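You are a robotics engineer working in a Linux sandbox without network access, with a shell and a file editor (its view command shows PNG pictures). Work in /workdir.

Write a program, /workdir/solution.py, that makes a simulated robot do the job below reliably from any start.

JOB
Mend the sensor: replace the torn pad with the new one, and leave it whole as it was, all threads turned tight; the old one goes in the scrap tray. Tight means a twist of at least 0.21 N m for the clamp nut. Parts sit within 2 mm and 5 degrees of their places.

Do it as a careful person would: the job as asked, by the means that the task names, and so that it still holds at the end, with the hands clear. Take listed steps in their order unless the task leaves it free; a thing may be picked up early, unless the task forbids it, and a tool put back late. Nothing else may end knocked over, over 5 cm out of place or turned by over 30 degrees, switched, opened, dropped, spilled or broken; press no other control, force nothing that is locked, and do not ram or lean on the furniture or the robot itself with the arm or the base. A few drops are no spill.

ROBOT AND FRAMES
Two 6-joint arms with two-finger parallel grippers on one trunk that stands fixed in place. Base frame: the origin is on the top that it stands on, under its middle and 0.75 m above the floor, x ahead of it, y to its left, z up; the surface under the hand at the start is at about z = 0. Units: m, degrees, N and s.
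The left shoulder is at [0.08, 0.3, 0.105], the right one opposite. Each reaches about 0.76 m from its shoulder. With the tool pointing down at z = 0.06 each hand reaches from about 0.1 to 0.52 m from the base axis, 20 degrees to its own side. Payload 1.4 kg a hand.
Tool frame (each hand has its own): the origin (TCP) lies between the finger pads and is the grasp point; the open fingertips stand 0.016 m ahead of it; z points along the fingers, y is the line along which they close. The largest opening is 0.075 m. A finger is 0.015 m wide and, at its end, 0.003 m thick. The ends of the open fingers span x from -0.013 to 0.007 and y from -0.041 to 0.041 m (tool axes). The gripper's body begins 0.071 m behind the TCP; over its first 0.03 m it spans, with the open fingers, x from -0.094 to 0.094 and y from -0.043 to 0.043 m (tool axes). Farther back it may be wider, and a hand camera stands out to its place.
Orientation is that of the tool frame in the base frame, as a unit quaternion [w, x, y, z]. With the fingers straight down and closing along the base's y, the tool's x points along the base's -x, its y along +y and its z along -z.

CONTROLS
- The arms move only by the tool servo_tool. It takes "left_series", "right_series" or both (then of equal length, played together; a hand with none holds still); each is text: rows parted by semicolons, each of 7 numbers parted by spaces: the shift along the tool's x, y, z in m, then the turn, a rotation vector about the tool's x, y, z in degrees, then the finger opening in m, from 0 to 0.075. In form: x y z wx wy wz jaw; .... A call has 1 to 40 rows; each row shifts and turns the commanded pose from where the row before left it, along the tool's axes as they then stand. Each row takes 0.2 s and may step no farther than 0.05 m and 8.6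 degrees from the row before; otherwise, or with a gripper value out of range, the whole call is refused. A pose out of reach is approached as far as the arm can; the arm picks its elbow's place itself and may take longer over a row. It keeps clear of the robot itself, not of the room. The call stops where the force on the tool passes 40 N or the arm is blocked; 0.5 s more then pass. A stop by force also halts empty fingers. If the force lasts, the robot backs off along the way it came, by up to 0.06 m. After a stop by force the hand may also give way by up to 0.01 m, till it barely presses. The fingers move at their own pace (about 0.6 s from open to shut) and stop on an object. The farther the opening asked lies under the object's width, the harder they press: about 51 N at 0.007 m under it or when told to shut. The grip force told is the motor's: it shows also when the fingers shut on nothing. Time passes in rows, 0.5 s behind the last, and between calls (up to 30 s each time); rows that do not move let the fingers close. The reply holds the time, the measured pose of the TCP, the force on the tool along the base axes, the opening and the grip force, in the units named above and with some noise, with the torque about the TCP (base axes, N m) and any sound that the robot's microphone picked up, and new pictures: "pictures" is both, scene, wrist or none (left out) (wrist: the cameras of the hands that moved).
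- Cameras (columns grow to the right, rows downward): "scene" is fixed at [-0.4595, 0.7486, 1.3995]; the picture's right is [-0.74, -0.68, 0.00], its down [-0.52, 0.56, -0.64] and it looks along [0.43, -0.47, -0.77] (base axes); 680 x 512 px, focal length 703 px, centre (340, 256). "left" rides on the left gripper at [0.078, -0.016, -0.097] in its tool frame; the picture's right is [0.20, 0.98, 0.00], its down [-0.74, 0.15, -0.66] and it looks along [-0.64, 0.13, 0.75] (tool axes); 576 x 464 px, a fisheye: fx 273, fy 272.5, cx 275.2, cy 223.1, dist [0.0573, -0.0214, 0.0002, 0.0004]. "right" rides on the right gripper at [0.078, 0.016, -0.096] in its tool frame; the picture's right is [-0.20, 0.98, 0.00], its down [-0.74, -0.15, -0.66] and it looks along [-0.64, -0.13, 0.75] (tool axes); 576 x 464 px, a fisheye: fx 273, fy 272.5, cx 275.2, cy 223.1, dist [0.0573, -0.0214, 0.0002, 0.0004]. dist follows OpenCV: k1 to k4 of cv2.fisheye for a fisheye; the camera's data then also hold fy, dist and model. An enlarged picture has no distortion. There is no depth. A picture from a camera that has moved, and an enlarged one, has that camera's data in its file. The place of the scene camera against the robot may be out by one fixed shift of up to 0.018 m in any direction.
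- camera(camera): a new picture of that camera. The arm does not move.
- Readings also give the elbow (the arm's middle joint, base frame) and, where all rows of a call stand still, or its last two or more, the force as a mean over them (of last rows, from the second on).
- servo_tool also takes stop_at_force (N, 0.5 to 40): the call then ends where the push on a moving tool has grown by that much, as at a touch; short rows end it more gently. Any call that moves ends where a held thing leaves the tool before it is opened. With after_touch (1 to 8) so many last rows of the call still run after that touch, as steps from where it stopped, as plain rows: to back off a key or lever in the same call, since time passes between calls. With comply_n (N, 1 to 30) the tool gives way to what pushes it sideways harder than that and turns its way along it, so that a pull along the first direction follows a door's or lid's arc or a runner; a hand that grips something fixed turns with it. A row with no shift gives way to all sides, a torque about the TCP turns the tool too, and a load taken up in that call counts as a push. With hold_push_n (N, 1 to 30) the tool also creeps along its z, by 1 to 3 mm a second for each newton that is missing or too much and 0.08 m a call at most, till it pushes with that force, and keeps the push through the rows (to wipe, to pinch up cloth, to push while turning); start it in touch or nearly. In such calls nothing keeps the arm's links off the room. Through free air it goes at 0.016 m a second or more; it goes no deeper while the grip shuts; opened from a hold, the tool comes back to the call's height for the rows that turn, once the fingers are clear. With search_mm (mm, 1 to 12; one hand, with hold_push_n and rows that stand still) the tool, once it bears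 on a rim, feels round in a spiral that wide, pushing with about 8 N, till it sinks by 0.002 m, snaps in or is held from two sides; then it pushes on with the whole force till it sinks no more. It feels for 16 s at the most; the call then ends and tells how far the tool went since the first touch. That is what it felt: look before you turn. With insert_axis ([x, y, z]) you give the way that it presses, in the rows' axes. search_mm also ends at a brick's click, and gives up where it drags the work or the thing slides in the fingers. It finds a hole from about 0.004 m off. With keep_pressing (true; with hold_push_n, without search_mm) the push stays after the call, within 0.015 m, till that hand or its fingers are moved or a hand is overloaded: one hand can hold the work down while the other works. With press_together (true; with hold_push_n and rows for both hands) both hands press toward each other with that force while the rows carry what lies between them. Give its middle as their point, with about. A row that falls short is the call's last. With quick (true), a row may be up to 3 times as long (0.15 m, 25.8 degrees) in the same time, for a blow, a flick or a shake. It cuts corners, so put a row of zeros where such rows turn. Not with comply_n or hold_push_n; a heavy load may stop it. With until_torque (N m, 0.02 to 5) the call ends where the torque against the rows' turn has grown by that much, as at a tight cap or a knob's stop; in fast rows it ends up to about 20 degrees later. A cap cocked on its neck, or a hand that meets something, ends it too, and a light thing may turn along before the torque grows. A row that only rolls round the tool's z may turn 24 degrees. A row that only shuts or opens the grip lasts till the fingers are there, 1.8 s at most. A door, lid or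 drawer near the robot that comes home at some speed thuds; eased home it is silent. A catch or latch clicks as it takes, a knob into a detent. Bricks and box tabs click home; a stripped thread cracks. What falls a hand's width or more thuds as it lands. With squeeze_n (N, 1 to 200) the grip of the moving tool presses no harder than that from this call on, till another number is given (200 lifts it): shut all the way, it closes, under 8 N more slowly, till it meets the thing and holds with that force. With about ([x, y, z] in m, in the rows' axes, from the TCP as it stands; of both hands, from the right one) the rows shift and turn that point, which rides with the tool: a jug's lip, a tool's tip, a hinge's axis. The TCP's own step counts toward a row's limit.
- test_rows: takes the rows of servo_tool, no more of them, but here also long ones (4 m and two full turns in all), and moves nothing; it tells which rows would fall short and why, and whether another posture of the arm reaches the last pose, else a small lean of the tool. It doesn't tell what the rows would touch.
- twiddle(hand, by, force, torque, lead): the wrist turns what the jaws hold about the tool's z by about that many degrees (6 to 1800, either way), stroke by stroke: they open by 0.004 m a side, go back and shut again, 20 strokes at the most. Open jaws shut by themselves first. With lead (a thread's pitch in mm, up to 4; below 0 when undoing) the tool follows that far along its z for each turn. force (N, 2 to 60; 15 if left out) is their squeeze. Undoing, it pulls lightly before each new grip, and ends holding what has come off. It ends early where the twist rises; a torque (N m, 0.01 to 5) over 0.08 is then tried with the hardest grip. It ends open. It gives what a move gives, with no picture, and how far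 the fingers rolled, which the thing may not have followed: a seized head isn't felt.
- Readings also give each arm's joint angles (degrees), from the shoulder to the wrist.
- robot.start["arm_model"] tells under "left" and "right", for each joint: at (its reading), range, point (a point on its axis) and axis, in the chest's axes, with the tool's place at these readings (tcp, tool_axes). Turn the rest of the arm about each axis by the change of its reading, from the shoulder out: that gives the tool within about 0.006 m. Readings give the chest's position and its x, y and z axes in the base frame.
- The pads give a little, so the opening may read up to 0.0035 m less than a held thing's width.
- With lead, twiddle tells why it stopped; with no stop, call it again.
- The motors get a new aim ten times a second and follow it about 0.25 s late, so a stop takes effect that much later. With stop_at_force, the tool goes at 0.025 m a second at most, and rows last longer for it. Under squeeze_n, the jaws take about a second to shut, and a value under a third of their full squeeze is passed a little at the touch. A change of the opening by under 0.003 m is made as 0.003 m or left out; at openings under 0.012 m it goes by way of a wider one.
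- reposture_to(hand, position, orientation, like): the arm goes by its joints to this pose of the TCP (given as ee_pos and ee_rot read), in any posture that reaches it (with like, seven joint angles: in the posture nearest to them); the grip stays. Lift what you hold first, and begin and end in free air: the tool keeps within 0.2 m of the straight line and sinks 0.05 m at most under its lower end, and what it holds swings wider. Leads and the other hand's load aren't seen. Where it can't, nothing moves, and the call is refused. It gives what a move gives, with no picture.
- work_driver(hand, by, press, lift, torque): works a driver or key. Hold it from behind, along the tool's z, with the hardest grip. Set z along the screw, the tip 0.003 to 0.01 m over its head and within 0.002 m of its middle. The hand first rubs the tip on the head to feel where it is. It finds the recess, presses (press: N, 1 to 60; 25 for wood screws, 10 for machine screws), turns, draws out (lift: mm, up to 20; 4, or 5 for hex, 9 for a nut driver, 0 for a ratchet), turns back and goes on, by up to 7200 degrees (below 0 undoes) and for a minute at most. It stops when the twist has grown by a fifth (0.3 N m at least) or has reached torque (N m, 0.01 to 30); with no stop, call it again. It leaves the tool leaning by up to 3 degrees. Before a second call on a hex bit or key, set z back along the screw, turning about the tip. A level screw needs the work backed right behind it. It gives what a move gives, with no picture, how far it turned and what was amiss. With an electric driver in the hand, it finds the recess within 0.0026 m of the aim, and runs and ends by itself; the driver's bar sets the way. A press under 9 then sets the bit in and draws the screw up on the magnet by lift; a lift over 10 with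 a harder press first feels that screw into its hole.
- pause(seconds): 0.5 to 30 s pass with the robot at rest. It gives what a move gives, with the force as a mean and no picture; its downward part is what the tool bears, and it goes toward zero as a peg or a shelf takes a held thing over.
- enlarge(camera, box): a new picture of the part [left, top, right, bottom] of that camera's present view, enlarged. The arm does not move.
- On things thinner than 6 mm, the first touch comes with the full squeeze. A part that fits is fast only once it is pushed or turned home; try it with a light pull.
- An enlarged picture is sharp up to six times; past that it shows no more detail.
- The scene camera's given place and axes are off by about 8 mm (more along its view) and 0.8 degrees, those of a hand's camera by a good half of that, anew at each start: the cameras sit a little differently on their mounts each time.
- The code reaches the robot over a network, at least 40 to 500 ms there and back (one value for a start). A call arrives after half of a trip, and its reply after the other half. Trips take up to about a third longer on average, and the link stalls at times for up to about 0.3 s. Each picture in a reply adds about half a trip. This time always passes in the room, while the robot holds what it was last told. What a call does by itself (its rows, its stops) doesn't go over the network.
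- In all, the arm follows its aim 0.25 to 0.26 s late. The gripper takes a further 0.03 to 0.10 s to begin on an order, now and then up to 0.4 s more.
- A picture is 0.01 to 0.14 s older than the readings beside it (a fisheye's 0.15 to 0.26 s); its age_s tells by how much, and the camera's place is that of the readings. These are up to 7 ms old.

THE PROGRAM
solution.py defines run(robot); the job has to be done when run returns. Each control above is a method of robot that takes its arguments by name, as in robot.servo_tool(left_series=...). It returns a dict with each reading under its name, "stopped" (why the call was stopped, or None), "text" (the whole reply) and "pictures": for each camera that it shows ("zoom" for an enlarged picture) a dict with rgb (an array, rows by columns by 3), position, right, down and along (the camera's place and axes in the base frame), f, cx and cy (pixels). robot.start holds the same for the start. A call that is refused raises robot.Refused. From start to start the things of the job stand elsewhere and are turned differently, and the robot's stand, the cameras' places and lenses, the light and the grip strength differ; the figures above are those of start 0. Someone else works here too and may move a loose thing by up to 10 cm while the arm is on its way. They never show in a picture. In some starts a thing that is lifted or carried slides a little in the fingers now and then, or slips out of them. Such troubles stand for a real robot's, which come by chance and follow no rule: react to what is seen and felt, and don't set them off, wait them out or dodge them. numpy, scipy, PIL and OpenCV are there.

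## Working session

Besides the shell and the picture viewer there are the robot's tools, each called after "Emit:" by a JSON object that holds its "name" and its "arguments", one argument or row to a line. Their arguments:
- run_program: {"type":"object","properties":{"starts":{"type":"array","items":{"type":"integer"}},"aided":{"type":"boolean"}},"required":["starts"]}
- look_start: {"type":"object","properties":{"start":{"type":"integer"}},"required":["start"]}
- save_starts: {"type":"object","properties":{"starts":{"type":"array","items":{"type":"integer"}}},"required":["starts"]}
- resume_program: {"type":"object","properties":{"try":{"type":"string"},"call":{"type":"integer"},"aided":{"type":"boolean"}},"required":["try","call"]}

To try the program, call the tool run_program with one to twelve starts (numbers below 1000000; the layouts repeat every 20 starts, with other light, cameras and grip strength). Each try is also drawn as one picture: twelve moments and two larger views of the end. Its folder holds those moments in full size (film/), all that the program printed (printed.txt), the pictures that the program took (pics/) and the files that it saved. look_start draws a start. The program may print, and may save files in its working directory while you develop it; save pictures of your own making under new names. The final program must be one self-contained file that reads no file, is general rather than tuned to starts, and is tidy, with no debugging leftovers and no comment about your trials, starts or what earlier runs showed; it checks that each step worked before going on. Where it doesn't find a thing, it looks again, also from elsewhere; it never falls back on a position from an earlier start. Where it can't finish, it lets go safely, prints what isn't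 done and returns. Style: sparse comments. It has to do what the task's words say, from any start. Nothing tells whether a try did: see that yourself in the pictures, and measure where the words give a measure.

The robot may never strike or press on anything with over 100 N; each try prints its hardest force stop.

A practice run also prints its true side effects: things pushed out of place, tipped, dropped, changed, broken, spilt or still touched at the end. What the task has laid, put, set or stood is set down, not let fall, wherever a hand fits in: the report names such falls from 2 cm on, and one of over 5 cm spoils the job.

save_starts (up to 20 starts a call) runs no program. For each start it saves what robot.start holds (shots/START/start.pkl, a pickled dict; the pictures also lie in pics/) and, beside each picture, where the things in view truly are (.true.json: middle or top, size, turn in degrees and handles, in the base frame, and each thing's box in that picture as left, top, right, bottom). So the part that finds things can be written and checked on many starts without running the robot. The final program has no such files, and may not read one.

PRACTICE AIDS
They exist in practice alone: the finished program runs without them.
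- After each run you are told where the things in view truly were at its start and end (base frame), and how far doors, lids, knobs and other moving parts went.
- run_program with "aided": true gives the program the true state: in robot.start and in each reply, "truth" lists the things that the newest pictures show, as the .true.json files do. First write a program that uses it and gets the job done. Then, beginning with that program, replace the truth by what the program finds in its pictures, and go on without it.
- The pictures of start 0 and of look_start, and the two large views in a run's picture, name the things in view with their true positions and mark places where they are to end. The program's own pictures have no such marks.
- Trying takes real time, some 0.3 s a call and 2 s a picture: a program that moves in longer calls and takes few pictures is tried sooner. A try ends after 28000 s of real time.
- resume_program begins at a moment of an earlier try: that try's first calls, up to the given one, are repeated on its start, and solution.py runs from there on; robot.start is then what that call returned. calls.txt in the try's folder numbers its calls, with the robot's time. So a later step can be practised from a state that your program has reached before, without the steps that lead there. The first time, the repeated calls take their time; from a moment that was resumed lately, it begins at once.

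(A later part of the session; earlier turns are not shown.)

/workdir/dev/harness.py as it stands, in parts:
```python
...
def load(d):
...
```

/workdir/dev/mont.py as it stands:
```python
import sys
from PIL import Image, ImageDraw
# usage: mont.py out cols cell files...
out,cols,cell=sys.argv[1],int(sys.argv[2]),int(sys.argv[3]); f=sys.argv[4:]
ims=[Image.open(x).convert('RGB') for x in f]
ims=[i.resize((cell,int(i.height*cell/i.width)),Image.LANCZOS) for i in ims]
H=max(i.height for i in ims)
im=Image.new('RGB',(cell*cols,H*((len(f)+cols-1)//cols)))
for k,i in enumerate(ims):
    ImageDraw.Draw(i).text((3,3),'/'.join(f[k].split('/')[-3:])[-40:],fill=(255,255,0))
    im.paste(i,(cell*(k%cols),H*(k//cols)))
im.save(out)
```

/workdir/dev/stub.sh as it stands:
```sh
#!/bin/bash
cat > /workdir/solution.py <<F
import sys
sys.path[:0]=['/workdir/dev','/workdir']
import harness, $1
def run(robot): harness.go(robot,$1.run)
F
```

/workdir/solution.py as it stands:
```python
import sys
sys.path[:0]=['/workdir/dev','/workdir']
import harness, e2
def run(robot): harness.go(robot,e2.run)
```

Emit:
{"name": "run_program", "arguments": {
  "starts": [16],
  "aided": true
}}

```text
start 16: the program ran to its end; ended at 17 s after 16 calls; force stops 0; side effects: none; picture: runs/005_start16/film.png
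truly, at the start (base frame, m): touch sensor middle [0.332, -0.086, 0.032], turned -73.0 degrees; pad middle [0.293, 0.226, 0.017], turned 126.0 degrees; clamp frame middle [0.332, -0.086, 0.052], turned -73.0 degrees; clamp nut middle [0.318, -0.042, 0.063], turned -73.0 degrees; clamp nut middle [0.345, -0.13, 0.063], turned -73.0 degrees; torn pad middle [0.332, -0.086, 0.052], turned -73.0 degrees; scrap top [0.374, -0.302, 0.004], turned -71.0 degrees; scrap tray middle [0.374, -0.302, 0.013], turned -71.0 degrees; small white box middle [0.531, 0.351, 0.034], turned -90.0 degrees; kitting board middle [0.333, 0.195, 0.004], turned -108.0 degrees; leaflet middle [0.533, 0.011, 0.133], turned -90.0 degrees; violet test lamp middle [0.486, -0.586, 0.042], turned 142.0 degrees; test lamp switch middle [0.467, -0.611, 0.03], turned to 7.0 degrees (shut -7.0, open 7.0); table scale tare button middle [0.244, 0.62, 0.019], slid to -0.0 (shut 0.0, open 0.002); table scale middle [0.33, 0.675, 0.009], turned -90.0 degrees; mailer box lid middle [0.79, -0.147, 0.075], turned to -0.0 degrees (shut 0.0, open 125.0)
truly, at the end (base frame, m): touch sensor middle [0.332, -0.086, 0.032], turned -73.0 degrees; pad middle [0.293, 0.226, 0.017], turned 126.0 degrees; clamp frame middle [0.332, -0.086, 0.052], turned -73.0 degrees; clamp nut middle [0.318, -0.042, 0.063], turned -73.0 degrees; clamp nut middle [0.345, -0.13, 0.063], turned -73.0 degrees; torn pad middle [0.332, -0.086, 0.052], turned -73.0 degrees; scrap top [0.374, -0.302, 0.004], turned -71.0 degrees; kitting board middle [0.333, 0.195, 0.004], turned -108.0 degrees; scrap tray middle [0.374, -0.302, 0.013], turned -71.0 degrees; leaflet middle [0.533, 0.011, 0.133], turned -90.0 degrees; small white box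 middle [0.531, 0.351, 0.034], turned -90.0 degrees
truly, parts that move: test lamp switch turns from -7 (shut) to 7 (open) degrees: 7 at the start, 7 to 7 on the way, 7 at the end; table scale tare button slides from 0 (shut) to 2 (open) mm: -0 at the start, -0 to -0 on the way, -0 at the end; mailer box lid turns from 0 (shut) to 125 (open) degrees: -0 at the start, -0 to -0 on the way, -0 at the end
```

```bash
cd /workdir; d=$(ls -d runs/*|tail -1); grep -v '^right\|^chest' $d/out.txt | cut -c1-400; python3 dev/mont.py dev/z.png 2 680 $(ls $d/pics/*.png | tail -3) $d/film/11*
```

```text
left hand would fall short: row 2, 3 (row 2: joint 4 at its end (1 is at the shoulder); short by 0.025 m and 0.0 degrees; no clear posture reaches the last pose from here; it does with the tool turned by [0.0, -15.0, 0.0] degrees about the base axes) ['stopped', 'text', 'left hand would fall short', 'truth', 'pictures']
every row is in reach ['stopped', 'text', 'every row is in reach', 'truth', 'pictures']
t1.3 cmd [0.3999 0.2964 0.1454] err [ 3.5 -0.2 -0.6] [ 0.   -1.03  0.01] F [-5.8, -0.7, -2.5] [0.3, 25.2, 0.0, 68.9, 84.4, 89.4, 0.8] None
t2.2 cmd [0.3999 0.2964 0.1604] err [ 2.3 -0.7 -3.9] [ 0.   -0.92  0.  ] F [-6.1, 0.7, -3.2] [0.3, 25.6, 0.0, 65.7, 87.3, 89.4, 0.8] None
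t3.1 cmd [0.3999 0.2964 0.1754] err [  0.7   0.  -18.3] [ 0.   -0.57  0.  ] F [4.4, -0.5, 1.9] [0.2, 25.6, 0.0, 65.7, 87.7, 89.4, 0.8] None
t4.0 cmd [0.3999 0.2964 0.1904] err [  0.4  -0.5 -33. ] [ 0.   -0.57  0.  ] F [4.0, -0.3, 1.4] [0.3, 25.5, 0.0, 65.6, 87.8, 89.4, 0.8] None
t4.9 cmd [0.3999 0.2964 0.1754] err [ -4.9  -0.4 -31.6] [-0.    0.46 -0.  ] F [5.7, -0.6, 1.7] [0.3, 24.6, 0.0, 70.3, 85.1, 89.4, 0.8] None
t5.8 cmd [0.3999 0.2964 0.1604] err [ -4.8  -0.2 -31.6] [-0.    0.46 -0.  ] F [6.5, -0.7, 1.2] [0.3, 24.1, 0.0, 74.4, 81.4, 89.4, 0.8] None
t6.7 cmd [0.3999 0.2964 0.1454] err [ -4.    0.  -31.6] [-0.    0.34 -0.  ] F [5.0, 0.0, 1.1] [0.2, 24.0, 0.0, 78.0, 77.9, 89.4, 0.7] None
t7.6 cmd [0.3999 0.2964 0.1304] err [ -3.7   0.  -30.8] [-0.    0.23 -0.  ] F [4.8, 0.7, 1.7] [0.2, 24.0, 0.0, 81.2, 74.6, 89.4, 0.7] None
clock: 8.7
left_ee_pos: [0.3015, 0.2984, 0.1296]
left_ee_rot: [0.001, -0.004, 1.0, -0.004]
left_contact_force: [3.0, -0.5, 1.6]
left_torque: [-0.05, -0.08, 0.06]
left_width: 0.075
left_grip_force: 0.0
left_joint angles: [0.0, 2.7, 0.0, 100.7, 76.4, 89.5, 0.5]
left_elbow: [0.093, 0.3, 0.3689]
t9.6 cmd [0.3  0.3  0.13] err [ 0.5 -1.8 -0.7] [-0.57  0.    0.46] F [3.5, -0.6, 1.1] [0.0, 2.7, 0.0, 100.9, 76.5, 89.5, 0.5] None
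t12.7 cmd [0.25 0.06 0.13] err [-0.1 -1.3 -0.4] [-0.6  -0.13 -0.39] F [-4.1, 4.1, -2.0] [47.8, 15.6, 0.0, 85.7, 78.2, 89.6, 27.3] None
t14.7 cmd [ 0.25 -0.2   0.13] err [-0.2  0.  -0.4] [0.48 0.55 0.62] F [2.8, 0.5, 0.9] [26.1, -2.7, 0.0, 106.3, 76.7, 89.3, 5.5] None
t16.4 cmd [ 0.22 -0.13  0.14] err [-1.4  1.7 -0.8] [ 0.73 -0.11 -1.18] F [-3.3, -3.3, -1.9] [48.8, 0.5, 0.0, 100.8, 78.1, 89.6, -9.9] None
real 17 s
```

View /workdir/dev/z.png

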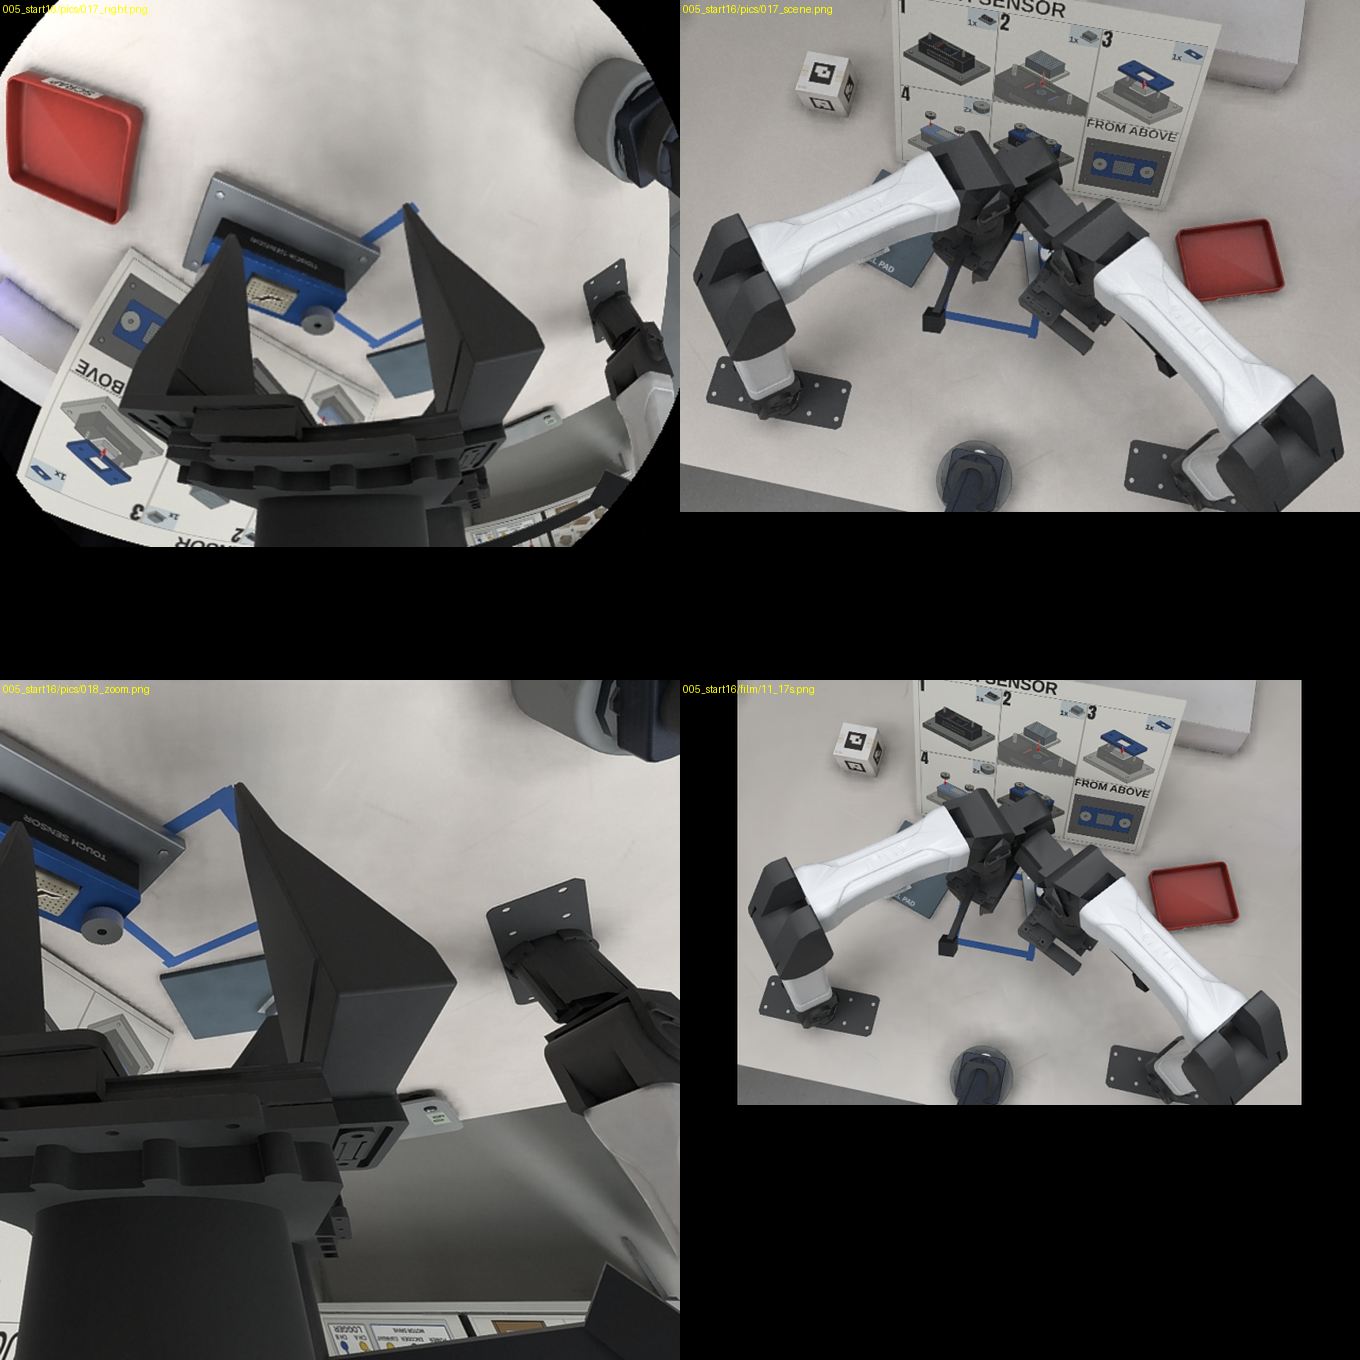

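```bash
cd /workdir
cat > dev/geo1.py <<'E'
import sys; sys.path[:0]=['dev']
import numpy as np, cv2, json
from scipy.optimize import least_squares
from scipy.spatial.transform import Rotation as Rot
j=json.load(open('runs/002_start1/pics/006_zoom.json'))
R=np.array([j['right'],j['down'],j['along']]).T; c=np.array(j['position'])
def bp(u,v,z):
    d=R@np.array([(u-j['cx'])/j['f'],(v-j['cy'])/j['f'],1]); return c+d*(z-c[2])/d[2]
A=bp(1599-1360,620-512,.070);B=bp(1797-1360,741-512,.070)
m=(A+B)/2; ex=(B-A)/np.linalg.norm(B-A); ey=np.cross([0,0,1],ex); print(m,np.linalg.norm(A-B))
def loc(u,v,z):
    p=bp(u-1360,v-512,z)-m; return np.round([p@ex*1000,p@ey*1000],1)
for z in (.008,.010,.012): print(z,[loc(*p,z) for p in [(1452,760),(1781,974),(1951,777)]],[loc(*p,z+.003) for p in [(1493,748),(1777,932),(1908,778)]],[loc(*p,z) for p in [(1539,730),(1790,885),(1863,806)]])
print([loc(*p,.056) for p in [(1630,705),(1719,759),(1770,705)]])
E
python3 dev/geo1.py; python3 -c "
from PIL import Image
a=Image.open('runs/004_start1/pics/058_zoom.png').resize((1000,1000),Image.BICUBIC);b=Image.open('runs/004_start1/pics/017_zoom.png').resize((1000,1000),Image.BICUBIC)
im=Image.new('RGB',(2000,1000));im.paste(a,(0,0));im.paste(b,(1000,0));im.save('dev/z.png')"
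```

```text
[0.25045104 0.03653019 0.07      ] 0.09205577866040675
0.008 [array([-81.1, -52.4]), array([ 77.2, -51.8]), array([79.1, 56.4])] [array([-70.5, -40.1]), array([ 66.7, -40. ]), array([67. , 44.4])] [array([-63. , -21.5]), array([ 57.6, -19.6]), array([59.4, 25.3])]
0.01 [array([-80.1, -53.3]), array([ 77.9, -52.7]), array([79.7, 55.2])] [array([-69.4, -41. ]), array([ 67.4, -41. ]), array([67.7, 43.3])] [array([-62. , -22.5]), array([ 58.3, -20.5]), array([60.1, 24.2])]
0.012 [array([-79. , -54.2]), array([ 78.6, -53.6]), array([80.4, 54.1])] [array([-68.4, -42. ]), array([ 68.1, -41.9]), array([68.4, 42.1])] [array([-61. , -23.4]), array([ 59.1, -21.5]), array([60.8, 23.1])]
[array([-19.1, -16.2]), array([ 22.2, -15.6]), array([22.8, 14.9])]
```

View /workdir/dev/z.png

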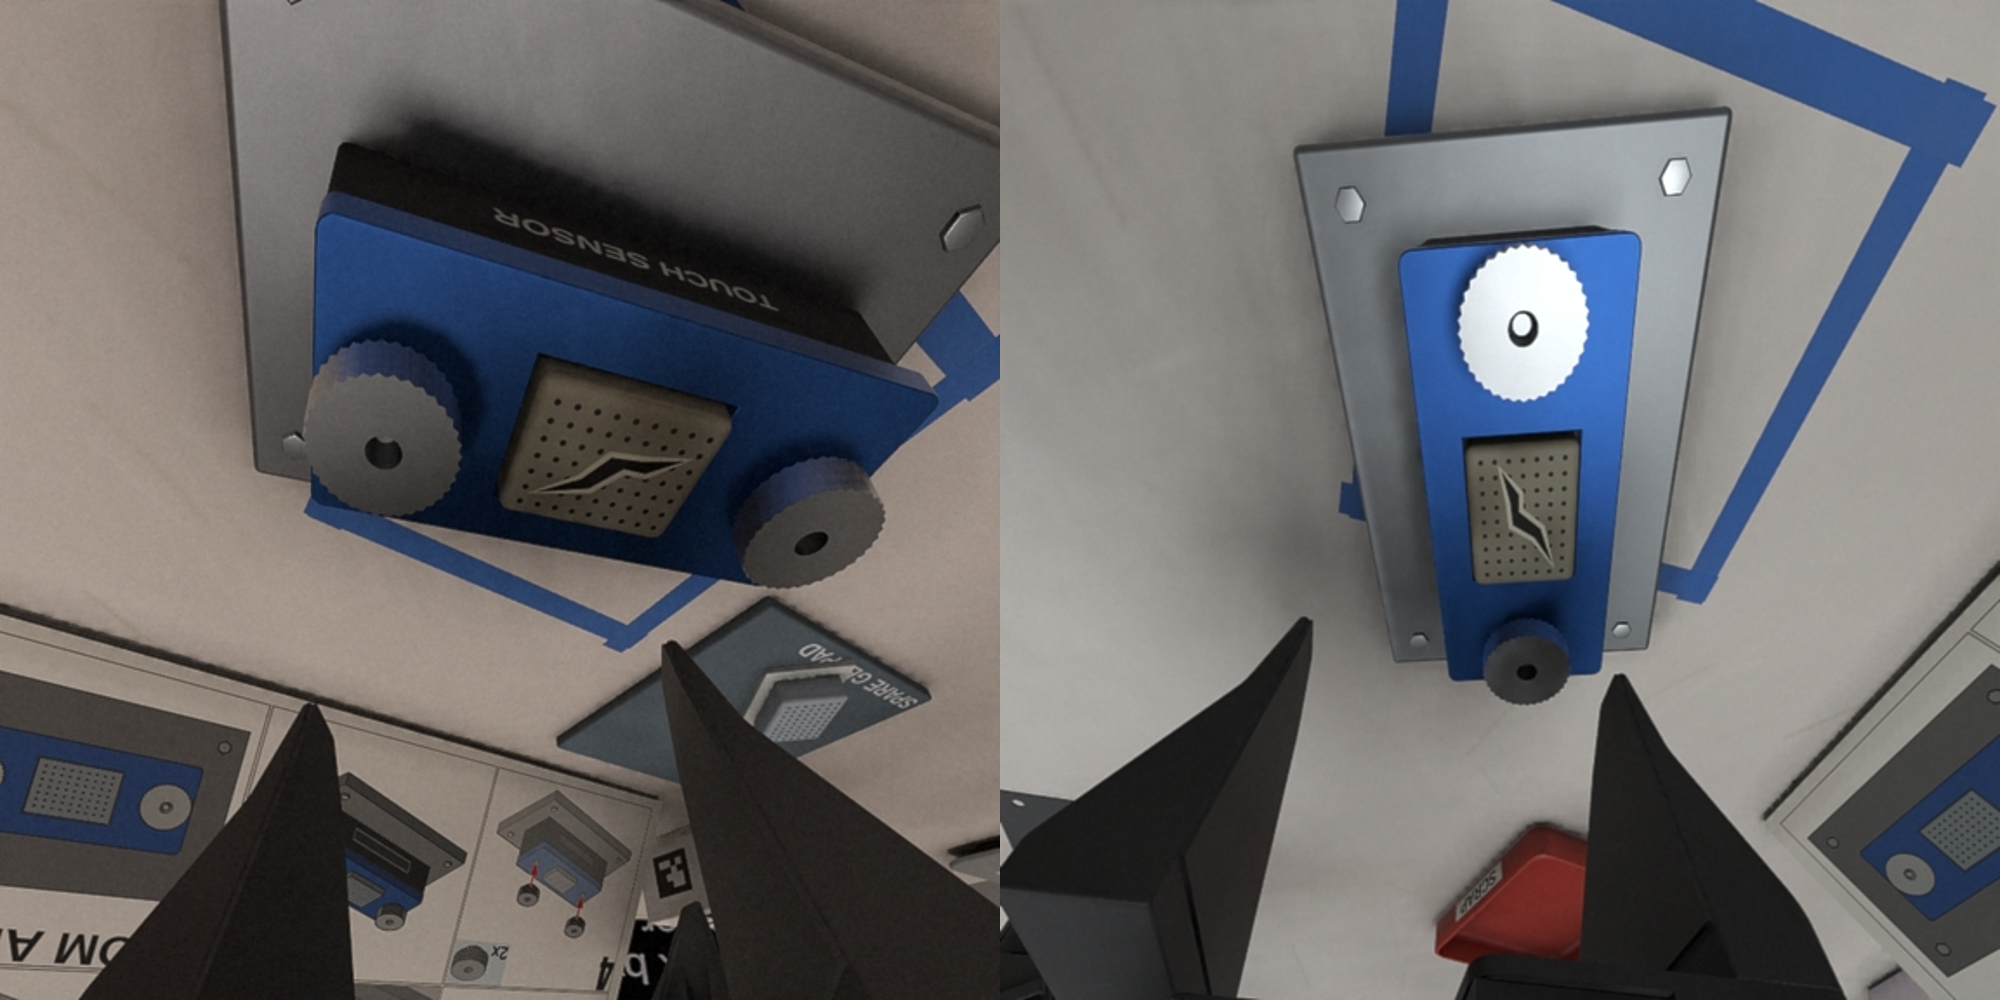

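```bash
cd /workdir; cat > dev/vis.py <<'E'
import numpy as np, cv2
from scipy.spatial.transform import Rotation as Rot
from scipy.ndimage import gaussian_filter1d
np.set_printoptions(precision=4,suppress=True,linewidth=160)
MM=1e-3
def tf(p=(0,0,0),R=None,yaw=0.):
    T=np.eye(4); T[:3,3]=p
    T[:3,:3]=Rot.from_euler('z',yaw,degrees=True).as_matrix() if R is None else R
    return T
def inv(T): return tf(-T[:3,:3].T@T[:3,3],T[:3,:3].T)
def apply(T,P): return np.asarray(P)@T[:3,:3].T+T[:3,3]
def twist(x): return tf(x[:3],Rot.from_rotvec(x[3:]).as_matrix())
def untwist(T): return np.r_[T[:3,3],Rot.from_matrix(T[:3,:3]).as_rotvec()]
def show(T): x=untwist(T); return np.r_[x[:3]*1000,np.degrees(x[3:])].round(2)
class Pic:
    def __init__(s,d):
        s.rgb=np.asarray(d['rgb']); s.img=s.rgb.astype(np.float32); s.h,s.w=s.rgb.shape[:2]
        s.f=np.array([d['f'],d.get('fy',d['f'])]); s.c=np.array([d['cx'],d['cy']])-.5
        s.dist=np.asarray(d['dist']) if d.get('model')=='fisheye' else None
        s.read=tf(d['position'],Rot.from_matrix(np.array([d['right'],d['down'],d['along']]).T).as_matrix())
    def project(s,P):
        if s.dist is None: return P[...,:2]/np.maximum(P[...,2:],1e-4)*s.f+s.c
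        r=np.linalg.norm(P[...,:2],axis=-1,keepdims=True)+1e-12; a=np.arctan2(r,P[...,2:])
        return P[...,:2]/r*a*np.polyval([*s.dist[::-1],1],a*a)*s.f+s.c
    def rays(s,uv):
        m=(np.asarray(uv,float)-s.c)/s.f
        if s.dist is None: d=np.concatenate([m,np.ones_like(m[...,:1])],-1); return d/np.linalg.norm(d,axis=-1,keepdims=True)
        r=np.linalg.norm(m,axis=-1,keepdims=True)+1e-12; a=r.copy()
        for _ in range(8): a=r/np.polyval([*s.dist[::-1],1],a*a)
        return np.concatenate([m/r*np.sin(a),np.cos(a)],-1)
    def sample(s,uv):
        u=uv.astype(np.float32).reshape(uv.shape[0],-1,2)
        return cv2.remap(s.img,u,None,cv2.INTER_LINEAR,borderMode=cv2.BORDER_REPLICATE).reshape(*uv.shape[:-1],3)
    def inside(s,uv,m=3): return (uv[...,0]>m)&(uv[...,1]>m)&(uv[...,0]<s.w-1-m)&(uv[...,1]<s.h-1-m)
class Prism:
    """upright prism with a rounded rectangle for outline; mm"""
    def __init__(s,a,b,r,z0,z1,at=(0,0)):
        s.half=np.array([a,b])*MM/2; s.r=r*MM; s.z0,s.z1=z0*MM,z1*MM; s.at=np.array(at)*MM
    def outline(s,step=2*MM):
        P,N=[],[]; core=s.half-s.r
        for k,sg in enumerate([(1,1),(-1,1),(-1,-1),(1,-1)]):
            n=max(int(s.r*np.pi/2/step),0 if core.any() else 4)
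            a=(k+(np.arange(n)+.5)/max(n,1))*np.pi/2; d=np.c_[np.cos(a),np.sin(a)]
            P.append(core*sg+s.r*d); N.append(d)
            out=np.round([np.cos((k+1)*np.pi/2),np.sin((k+1)*np.pi/2)]); t=np.array([-out[1],out[0]])
            L=abs(t@core); n=int(2*L/step)
            P.append(out*s.half+np.outer((np.arange(n)+.5)/max(n,1)*2-1,t*L)); N.append(np.tile(out,(n,1)))
        return np.vstack(P)+s.at,np.vstack(N)
    def hides(s,P,eye,grow=0.):
        d=eye-P; dz=np.where(abs(d[:,2])<1e-9,1e-9,d[:,2])
        t=np.sort(np.c_[(s.z0-grow-P[:,2])/dz,(s.z1+grow-P[:,2])/dz],1); t=np.clip(t,0,1)
        tt=t[:,:1]+(t[:,1:]-t[:,:1])*np.linspace(0,1,12)
        q=abs(P[:,None,:2]+tt[...,None]*d[:,None,:2]-s.at)-s.half+s.r
        sd=np.linalg.norm(np.maximum(q,0),axis=-1)+np.minimum(q.max(-1),0)-s.r
        return (t[:,1]>t[:,0])&(sd.min(1)<grow)
ANY,BLUE,DARK,LIGHT,NOTBLUE=range(5)
class Edge:
    def __init__(s,prism,kind,which='sil',w=1.,step=2*MM,name=''):
        s.prism,s.kind,s.which,s.w,s.name=prism,kind,which,w,name; s.xy,s.n=prism.outline(step)
    def points(s,eye):
        near=((eye[:2]-s.xy)*s.n).sum(1)>0
        z=np.where(near&(s.which in('sil','near')),s.prism.z0,s.prism.z1)
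        keep={'far':~near,'near':near,'neartop':near}.get(s.which,near|True)
        return np.c_[s.xy,z][keep],np.c_[s.n,0*z][keep]
def visible(pic,edges,solids,T,mask=None):
    eye=inv(T)[:3,3]; out=[]
    for i,e in enumerate(edges):
        P,N=e.points(eye); ok=np.ones(len(P),bool)
        for so in solids:
            if so.z1>e.prism.z1+1e-5: ok&=~so.hides(P+(eye-P)*1e-3,eye,.6*MM if so.z0>=P[:,2].min(initial=1)+.7*MM or so.half.max()<e.prism.half.max() else -.1*MM)
        out.append(np.c_[P,N,np.tile([e.kind,e.w,i],(len(P),1))][ok])
    A=np.vstack(out); Pc=apply(T,A[:,:3]); uv=pic.project(Pc); ok=pic.inside(uv)&(Pc[:,2]>.01)
    if mask is not None:
        ij=np.clip(uv.round().astype(int),0,[pic.w-1,pic.h-1]); ok&=~mask[ij[:,1],ij[:,0]]
    return A[ok]
def normals(pic,A,T):
    P,N=A[:,:3],A[:,3:6]; uv=pic.project(apply(T,P))
    t=pic.project(apply(T,P+1e-4*np.cross([0,0,1],N)))-uv; t/=np.linalg.norm(t,axis=1,keepdims=True)+1e-12
    n=np.c_[t[:,1],-t[:,0]]; n*=np.sign(((pic.project(apply(T,P+1e-4*N))-uv)*n).sum(1,keepdims=True)+1e-12)
    return uv,n,t
def responses(pic,A,uv,n,t,reach):
    s=np.arange(-reach-3,reach+3.01,.5)
    I=pic.sample(uv[:,None,None]+s[None,:,None,None]*n[:,None,None]+np.array([-2,-1,0,1,2.])[None,None,:,None]*t[:,None,None]).mean(2)
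    G=gaussian_filter1d(I,1.6,axis=1,order=1,mode='nearest')*2
    lum=G@np.array([.3,.55,.15]); blue=(G[...,2]-G[...,0])*.5; mag=np.sqrt(lum**2+blue**2)
    k=A[:,6:7]
    r=np.select([k==BLUE,k==NOTBLUE,k==DARK,k==LIGHT],[np.where(blue<0,np.minimum(mag,-3*blue),0),np.where(blue>0,np.minimum(mag,3*blue),0),np.maximum(lum,0),np.maximum(-lum,0)],mag)
    r=r/np.sqrt(gaussian_filter1d(I.mean(-1),3,axis=1)/100+.1)
    return s[6:-6],r[:,6:-6]
def peaks(s,r,floor=1.5,K=3):
    m=r[:,1:-1]; pk=np.where((m>r[:,:-2])&(m>=r[:,2:])&(m>floor),m,0)
    j=np.argsort(-pk,1)[:,:K]; i=np.arange(len(r))[:,None]
    a,b,c=r[i,j],r[i,j+1],r[i,j+2]
    return s[j+1]+.25*(a-c)/np.minimum(a-2*b+c,-1e-6)*(pk[i,j]>0),pk[i,j]
def fit(pic,edges,solids,T,prior=None,reaches=(12,6,3,2),mask=None):
    T0=T; W0=np.diag(1/np.array(prior if prior is not None else [.02]*3+[.1]*3)**2)
    for reach in reaches:
        A=visible(pic,edges,solids,T,mask)
        if len(A)<12: return T,0.,None
        uv,n,t=normals(pic,A,T); off,st=peaks(*responses(pic,A,uv,n,t,reach+1))
        rel=st/(st.max(1,keepdims=True)+1e-6)*np.minimum(st/6,1); P=A[:,:3]; i=np.arange(len(A))
        for sig in reach*np.array([1,.7,.5,.35,.25]):
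            sig=max(sig,.6)
            cur=((pic.project(apply(T,P))-uv)*n).sum(1)
            J=np.array([((pic.project(apply(T@twist(d),P))-uv)*n).sum(1)-cur for d in np.eye(6)*1e-5]).T/1e-5
            e=off-cur[:,None]; like=rel/(1+(e/sig)**2)**2; j=like.argmax(1); e=e[i,j]; w=like[i,j]*A[:,7]/(2*sig)**2
            H=J.T@(J*w[:,None])+W0
            T=T@twist(np.linalg.solve(H,J.T@(w*e)-W0@untwist(inv(T0)@T)))
    good=(abs(e)<1.2)&(st[i,j]>0)
    return T,good.mean(),dict(A=A,e=e,good=good,uv=uv+n*off[i,j][:,None],n=n,H=H,st=st[i,j])
def draw(pic,edges,solids,T,info=None,k=2):
    im=cv2.resize(pic.rgb,None,fx=k,fy=k,interpolation=cv2.INTER_CUBIC).copy()
    A=visible(pic,edges,solids,T) if info is None else info['A']
    for q,u in enumerate(pic.project(apply(T,A[:,:3]))):
        cv2.circle(im,tuple(((u+.5)*k-.5).round().astype(int)),1,(0,255,0) if info is None or info['good'][q] else (255,0,0),-1)
    return im
E
cat > dev/geo2.py <<'E'
import sys; sys.path[:0]=['dev']
from vis import *
import harness,pickle
PLATE=Prism(160,110,2,0,11); BODY=Prism(120,46,1.5,12,48); FRAME=Prism(120,54,3,48,56); WIN=Prism(42,32,0,48,56); GEL=Prism(40,30,3,47,61)
NUTS=[Prism(27.4,27.4,13.7,56,70,(x,0)) for x in(-46,46)]; HOLES=[Prism(6,6,3,56,70,(x,0)) for x in(-46,46)]
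BOLTS=[Prism(7.6,7.6,3.8,12,15,(x,y)) for x in(-68,68) for y in(-42,42)]
edges=[Edge(PLATE,DARK,'far',name='plate',step=3*MM),Edge(PLATE,DARK,'near',.2,name='plate_near',step=3*MM),Edge(FRAME,BLUE,'far',name='frame'),Edge(FRAME,BLUE,'near',name='frame_near'),Edge(WIN,NOTBLUE,'top',name='win'),Edge(BODY,DARK,'near',.3,name='body')]
edges+=[Edge(n,ANY,'top',name='nut') for n in NUTS]+[Edge(n,DARK,'top',name='hole') for n in HOLES]
solids=[BODY,FRAME,GEL]+NUTS
def coarse(pic,T):
    best=None; Tw=T
    for dx in(-15,0,15):
      for dy in(-15,0,15):
        T1=tf((dx*MM,dy*MM,0))@T
        T1,q,info=fit(pic,edges[2:5],solids,T1,[.02]*3+[.03]*3,(24,12,6))
        T1,q,info=fit(pic,edges,solids,T1,None,(16,8,4,2))
        if best is None or q>best[1]: best=T1,q,info
    return best
if __name__=='__main__':
  res={}
  for d in sys.argv[1:]:
    L=harness.load(d); t=[t for t in L[0][2]['truth'] if t['name']=='touch sensor'][0]
    S=tf([*t['centre'][:2],0],yaw=t['yaw']); ims=[]; res[d]=[]
    for n,kw,r in L:
        if 'clock' in r: last=r
        if n=='enlarge':
            pic=Pic(r['pictures']['zoom']); T,q,info=coarse(pic,inv(pic.read)@S)
            C=S@inv(T); print(kw['camera'],'%.2f'%q,np.r_[(C[:3,3]-pic.read[:3,3])*1000,show(C@inv(pic.read))[3:]].round(2),last[kw['camera']+'_joint angles'])
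            res[d].append((kw['camera'],last,pic,S,T,q,info)); ims.append(draw(pic,edges,solids,T,info,1))
    cv2.imwrite('dev/z.png',np.vstack([np.hstack(ims[i:i+3]) for i in(0,12)])[...,::-1])
  pickle.dump(res,open('dev/geo2.pkl','wb'))
E
time python3 dev/geo2.py runs/004_start19 runs/004_start1
```

```text
left 0.80 [-5.97  0.8  -9.   -2.46 -3.34 -1.69] [59.0, 27.3, 0.0, 64.7, 87.4, 89.7, 0.6]
left 0.74 [-2.21 -1.15 -6.64 -1.44 -1.8  -1.66] [59.0, 33.9, 0.0, 63.7, 82.7, 89.7, 0.6]
left 0.78 [-4.98 -1.67 -7.76  0.05 -2.22 -1.56] [53.3, 28.8, 0.0, 69.9, 82.0, 89.9, 33.3]
left 0.65 [-9.45 -0.1  -6.22 -0.03 -2.32 -1.68] [48.7, 18.1, 0.0, 84.9, 77.7, 89.9, 68.7]
left 0.74 [-4.23 -1.1  -7.55 -0.19 -2.56 -1.19] [53.1, 28.3, 0.0, 70.3, 81.2, 89.8, 34.8]
left 0.77 [ -7.58  -2.62 -10.93  -1.33  -3.73  -1.23] [65.3, 22.7, 0.0, 76.4, 81.1, 89.8, 7.0]
left 0.67 [-2.47 -6.23 -5.83 -1.47 -1.81 -1.55] [65.2, 28.1, 0.0, 70.4, 81.3, 89.8, -33.0]
left 0.82 [-1.85 -9.18 -3.58 -1.2  -0.97 -1.26] [69.1, 20.2, 0.0, 82.0, 78.5, 89.8, -69.1]
left 0.70 [-3.97 -1.46 -7.71 -1.2  -3.24 -1.65] [52.9, 22.0, 0.0, 79.7, 78.6, 89.9, -7.0]
left 0.67 [-2.9  -0.1  -8.66 -2.03 -2.97 -1.61] [55.4, 24.6, 0.0, 73.5, 87.2, 90.1, -4.1]
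left 0.64 [ 0.71 -2.44 -5.   -0.13 -1.86 -1.37] [55.7, 22.5, 0.0, 81.0, 58.3, 89.2, -3.4]
left 0.76 [-0.29 -1.97 -5.65 -0.84 -2.07 -1.56] [55.7, 23.5, 0.0, 84.4, 62.1, 89.5, -3.6]
right 0.70 [-10.92   5.5   -4.2    3.77   1.14  -1.7 ] [59.7, 28.5, 0.0, 63.3, 87.7, 89.6, 0.4]
right 0.64 [-12.17   3.68  -6.05   3.94   1.1   -1.71] [59.8, 35.0, 0.0, 62.3, 82.8, 89.7, 0.5]
right 0.77 [-11.91   1.84  -8.96   3.58   1.38  -1.99] [65.6, 29.7, 0.0, 68.3, 82.3, 89.7, -33.6]
right 0.74 [-13.8   -0.27  -8.46   3.63   0.88  -1.99] [70.1, 19.2, 0.0, 83.6, 77.7, 89.7, -69.2]
right 0.77 [-13.15   1.72  -8.82   4.     1.27  -1.45] [65.7, 29.6, 0.0, 68.1, 82.0, 89.7, -35.1]
right 0.68 [-12.92   3.52  -8.56   4.2   -0.37  -1.56] [53.7, 24.0, 0.0, 74.5, 81.8, 89.8, -7.1]
right 0.67 [-14.48   5.93  -2.76   3.18  -1.37  -1.37] [54.1, 29.5, 0.0, 68.1, 82.2, 89.8, 33.5]
right 0.70 [-13.94   5.47   3.49   3.72  -1.53  -1.02] [49.9, 21.7, 0.0, 80.0, 79.0, 89.8, 69.3]
right 0.57 [-11.89   3.    -6.51   4.35   1.39  -1.57] [66.0, 23.5, 0.0, 76.9, 79.2, 89.8, 6.9]
right 0.58 [-10.92   6.31  -1.73   3.42   2.12  -2.15] [63.7, 25.7, 0.0, 71.7, 87.1, 89.8, 4.5]
right 0.65 [-15.59   8.85  -4.39   1.61  -0.09  -0.86] [63.8, 23.4, 0.0, 79.6, 58.2, 90.7, 4.2]
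right 0.66 [-13.52   7.06  -1.67   2.75   0.93  -0.93] [63.8, 24.1, 0.0, 82.6, 60.4, 90.9, 3.9]
left 0.68 [-9.2   0.34  4.69 -2.14 -0.09  2.13] [51.4, 22.8, 0.0, 71.0, 85.8, 89.6, 0.7]
left 0.64 [-12.3    1.49   3.93  -1.75  -0.66   1.78] [51.3, 29.7, 0.0, 70.0, 80.6, 89.6, 0.3]
left 0.83 [-15.56   0.33   4.18  -1.87  -2.48   0.91] [45.0, 23.9, 0.0, 76.8, 79.6, 89.6, 32.7]
left 0.81 [-13.48  -6.86   6.63  -0.76  -2.91   1.78] [40.2, 14.3, 0.0, 89.7, 76.5, 89.6, 68.1]
left 0.83 [-14.21  -2.05   4.39  -2.26  -2.56   2.34] [45.1, 23.7, 0.0, 76.7, 79.3, 89.6, 34.4]
left 0.84 [-17.22  -1.96   0.24  -1.17  -2.34   2.38] [57.9, 18.5, 0.0, 81.9, 79.5, 89.7, 7.3]
left 0.78 [-10.06   2.05   4.49  -1.58  -0.16   2.37] [57.3, 23.7, 0.0, 76.7, 79.8, 89.6, -33.5]
left 0.81 [-6.59  3.77  4.97 -1.35 -0.45  2.72] [61.8, 16.2, 0.0, 87.0, 77.2, 89.7, -68.8]
left 0.67 [-10.36  -0.25   5.33  -0.92  -1.32   1.14] [44.9, 18.3, 0.0, 84.8, 77.3, 89.7, -7.1]
left 0.73 [-8.59 -3.18  1.75 -2.14 -2.44  1.79] [48.1, 20.6, 0.0, 78.9, 87.0, 89.9, -3.8]
left 0.62 [-11.12   5.32   4.74  -1.72   0.55   1.53] [48.5, 18.8, 0.0, 84.9, 59.4, 89.3, -2.9]
left 0.69 [-9.87  2.84  4.93 -2.17 -0.16  1.71] [48.4, 19.9, 0.0, 88.5, 62.9, 89.5, -3.0]
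right 0.83 [ -7.59   2.71 -16.63  -1.09  -4.54  -0.56] [51.0, 26.5, 0.0, 65.5, 86.9, 89.6, 8.0]
right 0.82 [ -6.21   1.75 -14.44  -1.55  -3.88   0.01] [50.7, 33.4, 0.0, 64.2, 82.2, 89.6, 7.4]
right 0.61 [  1.26   4.06 -11.68  -1.37  -1.53  -0.47] [56.6, 29.9, 0.0, 67.9, 82.3, 89.6, -26.4]
right 0.71 [-1.56  4.84 -8.77 -1.43 -2.1  -0.6 ] [61.9, 19.8, 0.0, 82.1, 78.4, 89.7, -61.2]
right 0.69 [  2.97   4.43 -11.28  -1.24  -1.63   0.69] [56.8, 28.9, 0.0, 68.8, 81.4, 89.7, -27.9]
right 0.62 [ -6.98   2.15 -12.92  -2.21  -4.18   0.03] [44.9, 21.1, 0.0, 78.5, 80.8, 89.7, 0.2]
right 0.80 [ -6.38  -1.95 -17.96  -1.46  -3.65   0.97] [44.6, 26.3, 0.0, 72.8, 80.7, 89.7, 40.0]
right 0.74 [ -4.19  -1.56 -18.62  -1.9   -1.77   0.92] [41.4, 18.2, 0.0, 84.5, 77.7, 89.8, 76.8]
right 0.70 [ -5.17   1.06 -19.88  -0.63  -4.73  -0.53] [57.3, 23.0, 0.0, 77.5, 78.9, 89.7, 14.5]
right 0.67 [ -6.54   1.31 -22.04  -0.28  -5.57  -0.24] [54.8, 25.0, 0.0, 72.5, 86.9, 89.3, 11.4]
right 0.75 [ -2.87   2.53 -15.2   -0.72  -3.81  -0.58] [54.2, 23.0, 0.0, 79.4, 58.9, 93.1, 10.4]
right 0.68 [ -1.04   1.27 -16.19  -0.8   -4.42  -0.3 ] [54.3, 23.7, 0.0, 83.4, 62.7, 92.1, 10.2]
real	0m53.065s
user	0m51.447s
sys	0m2.266s
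```

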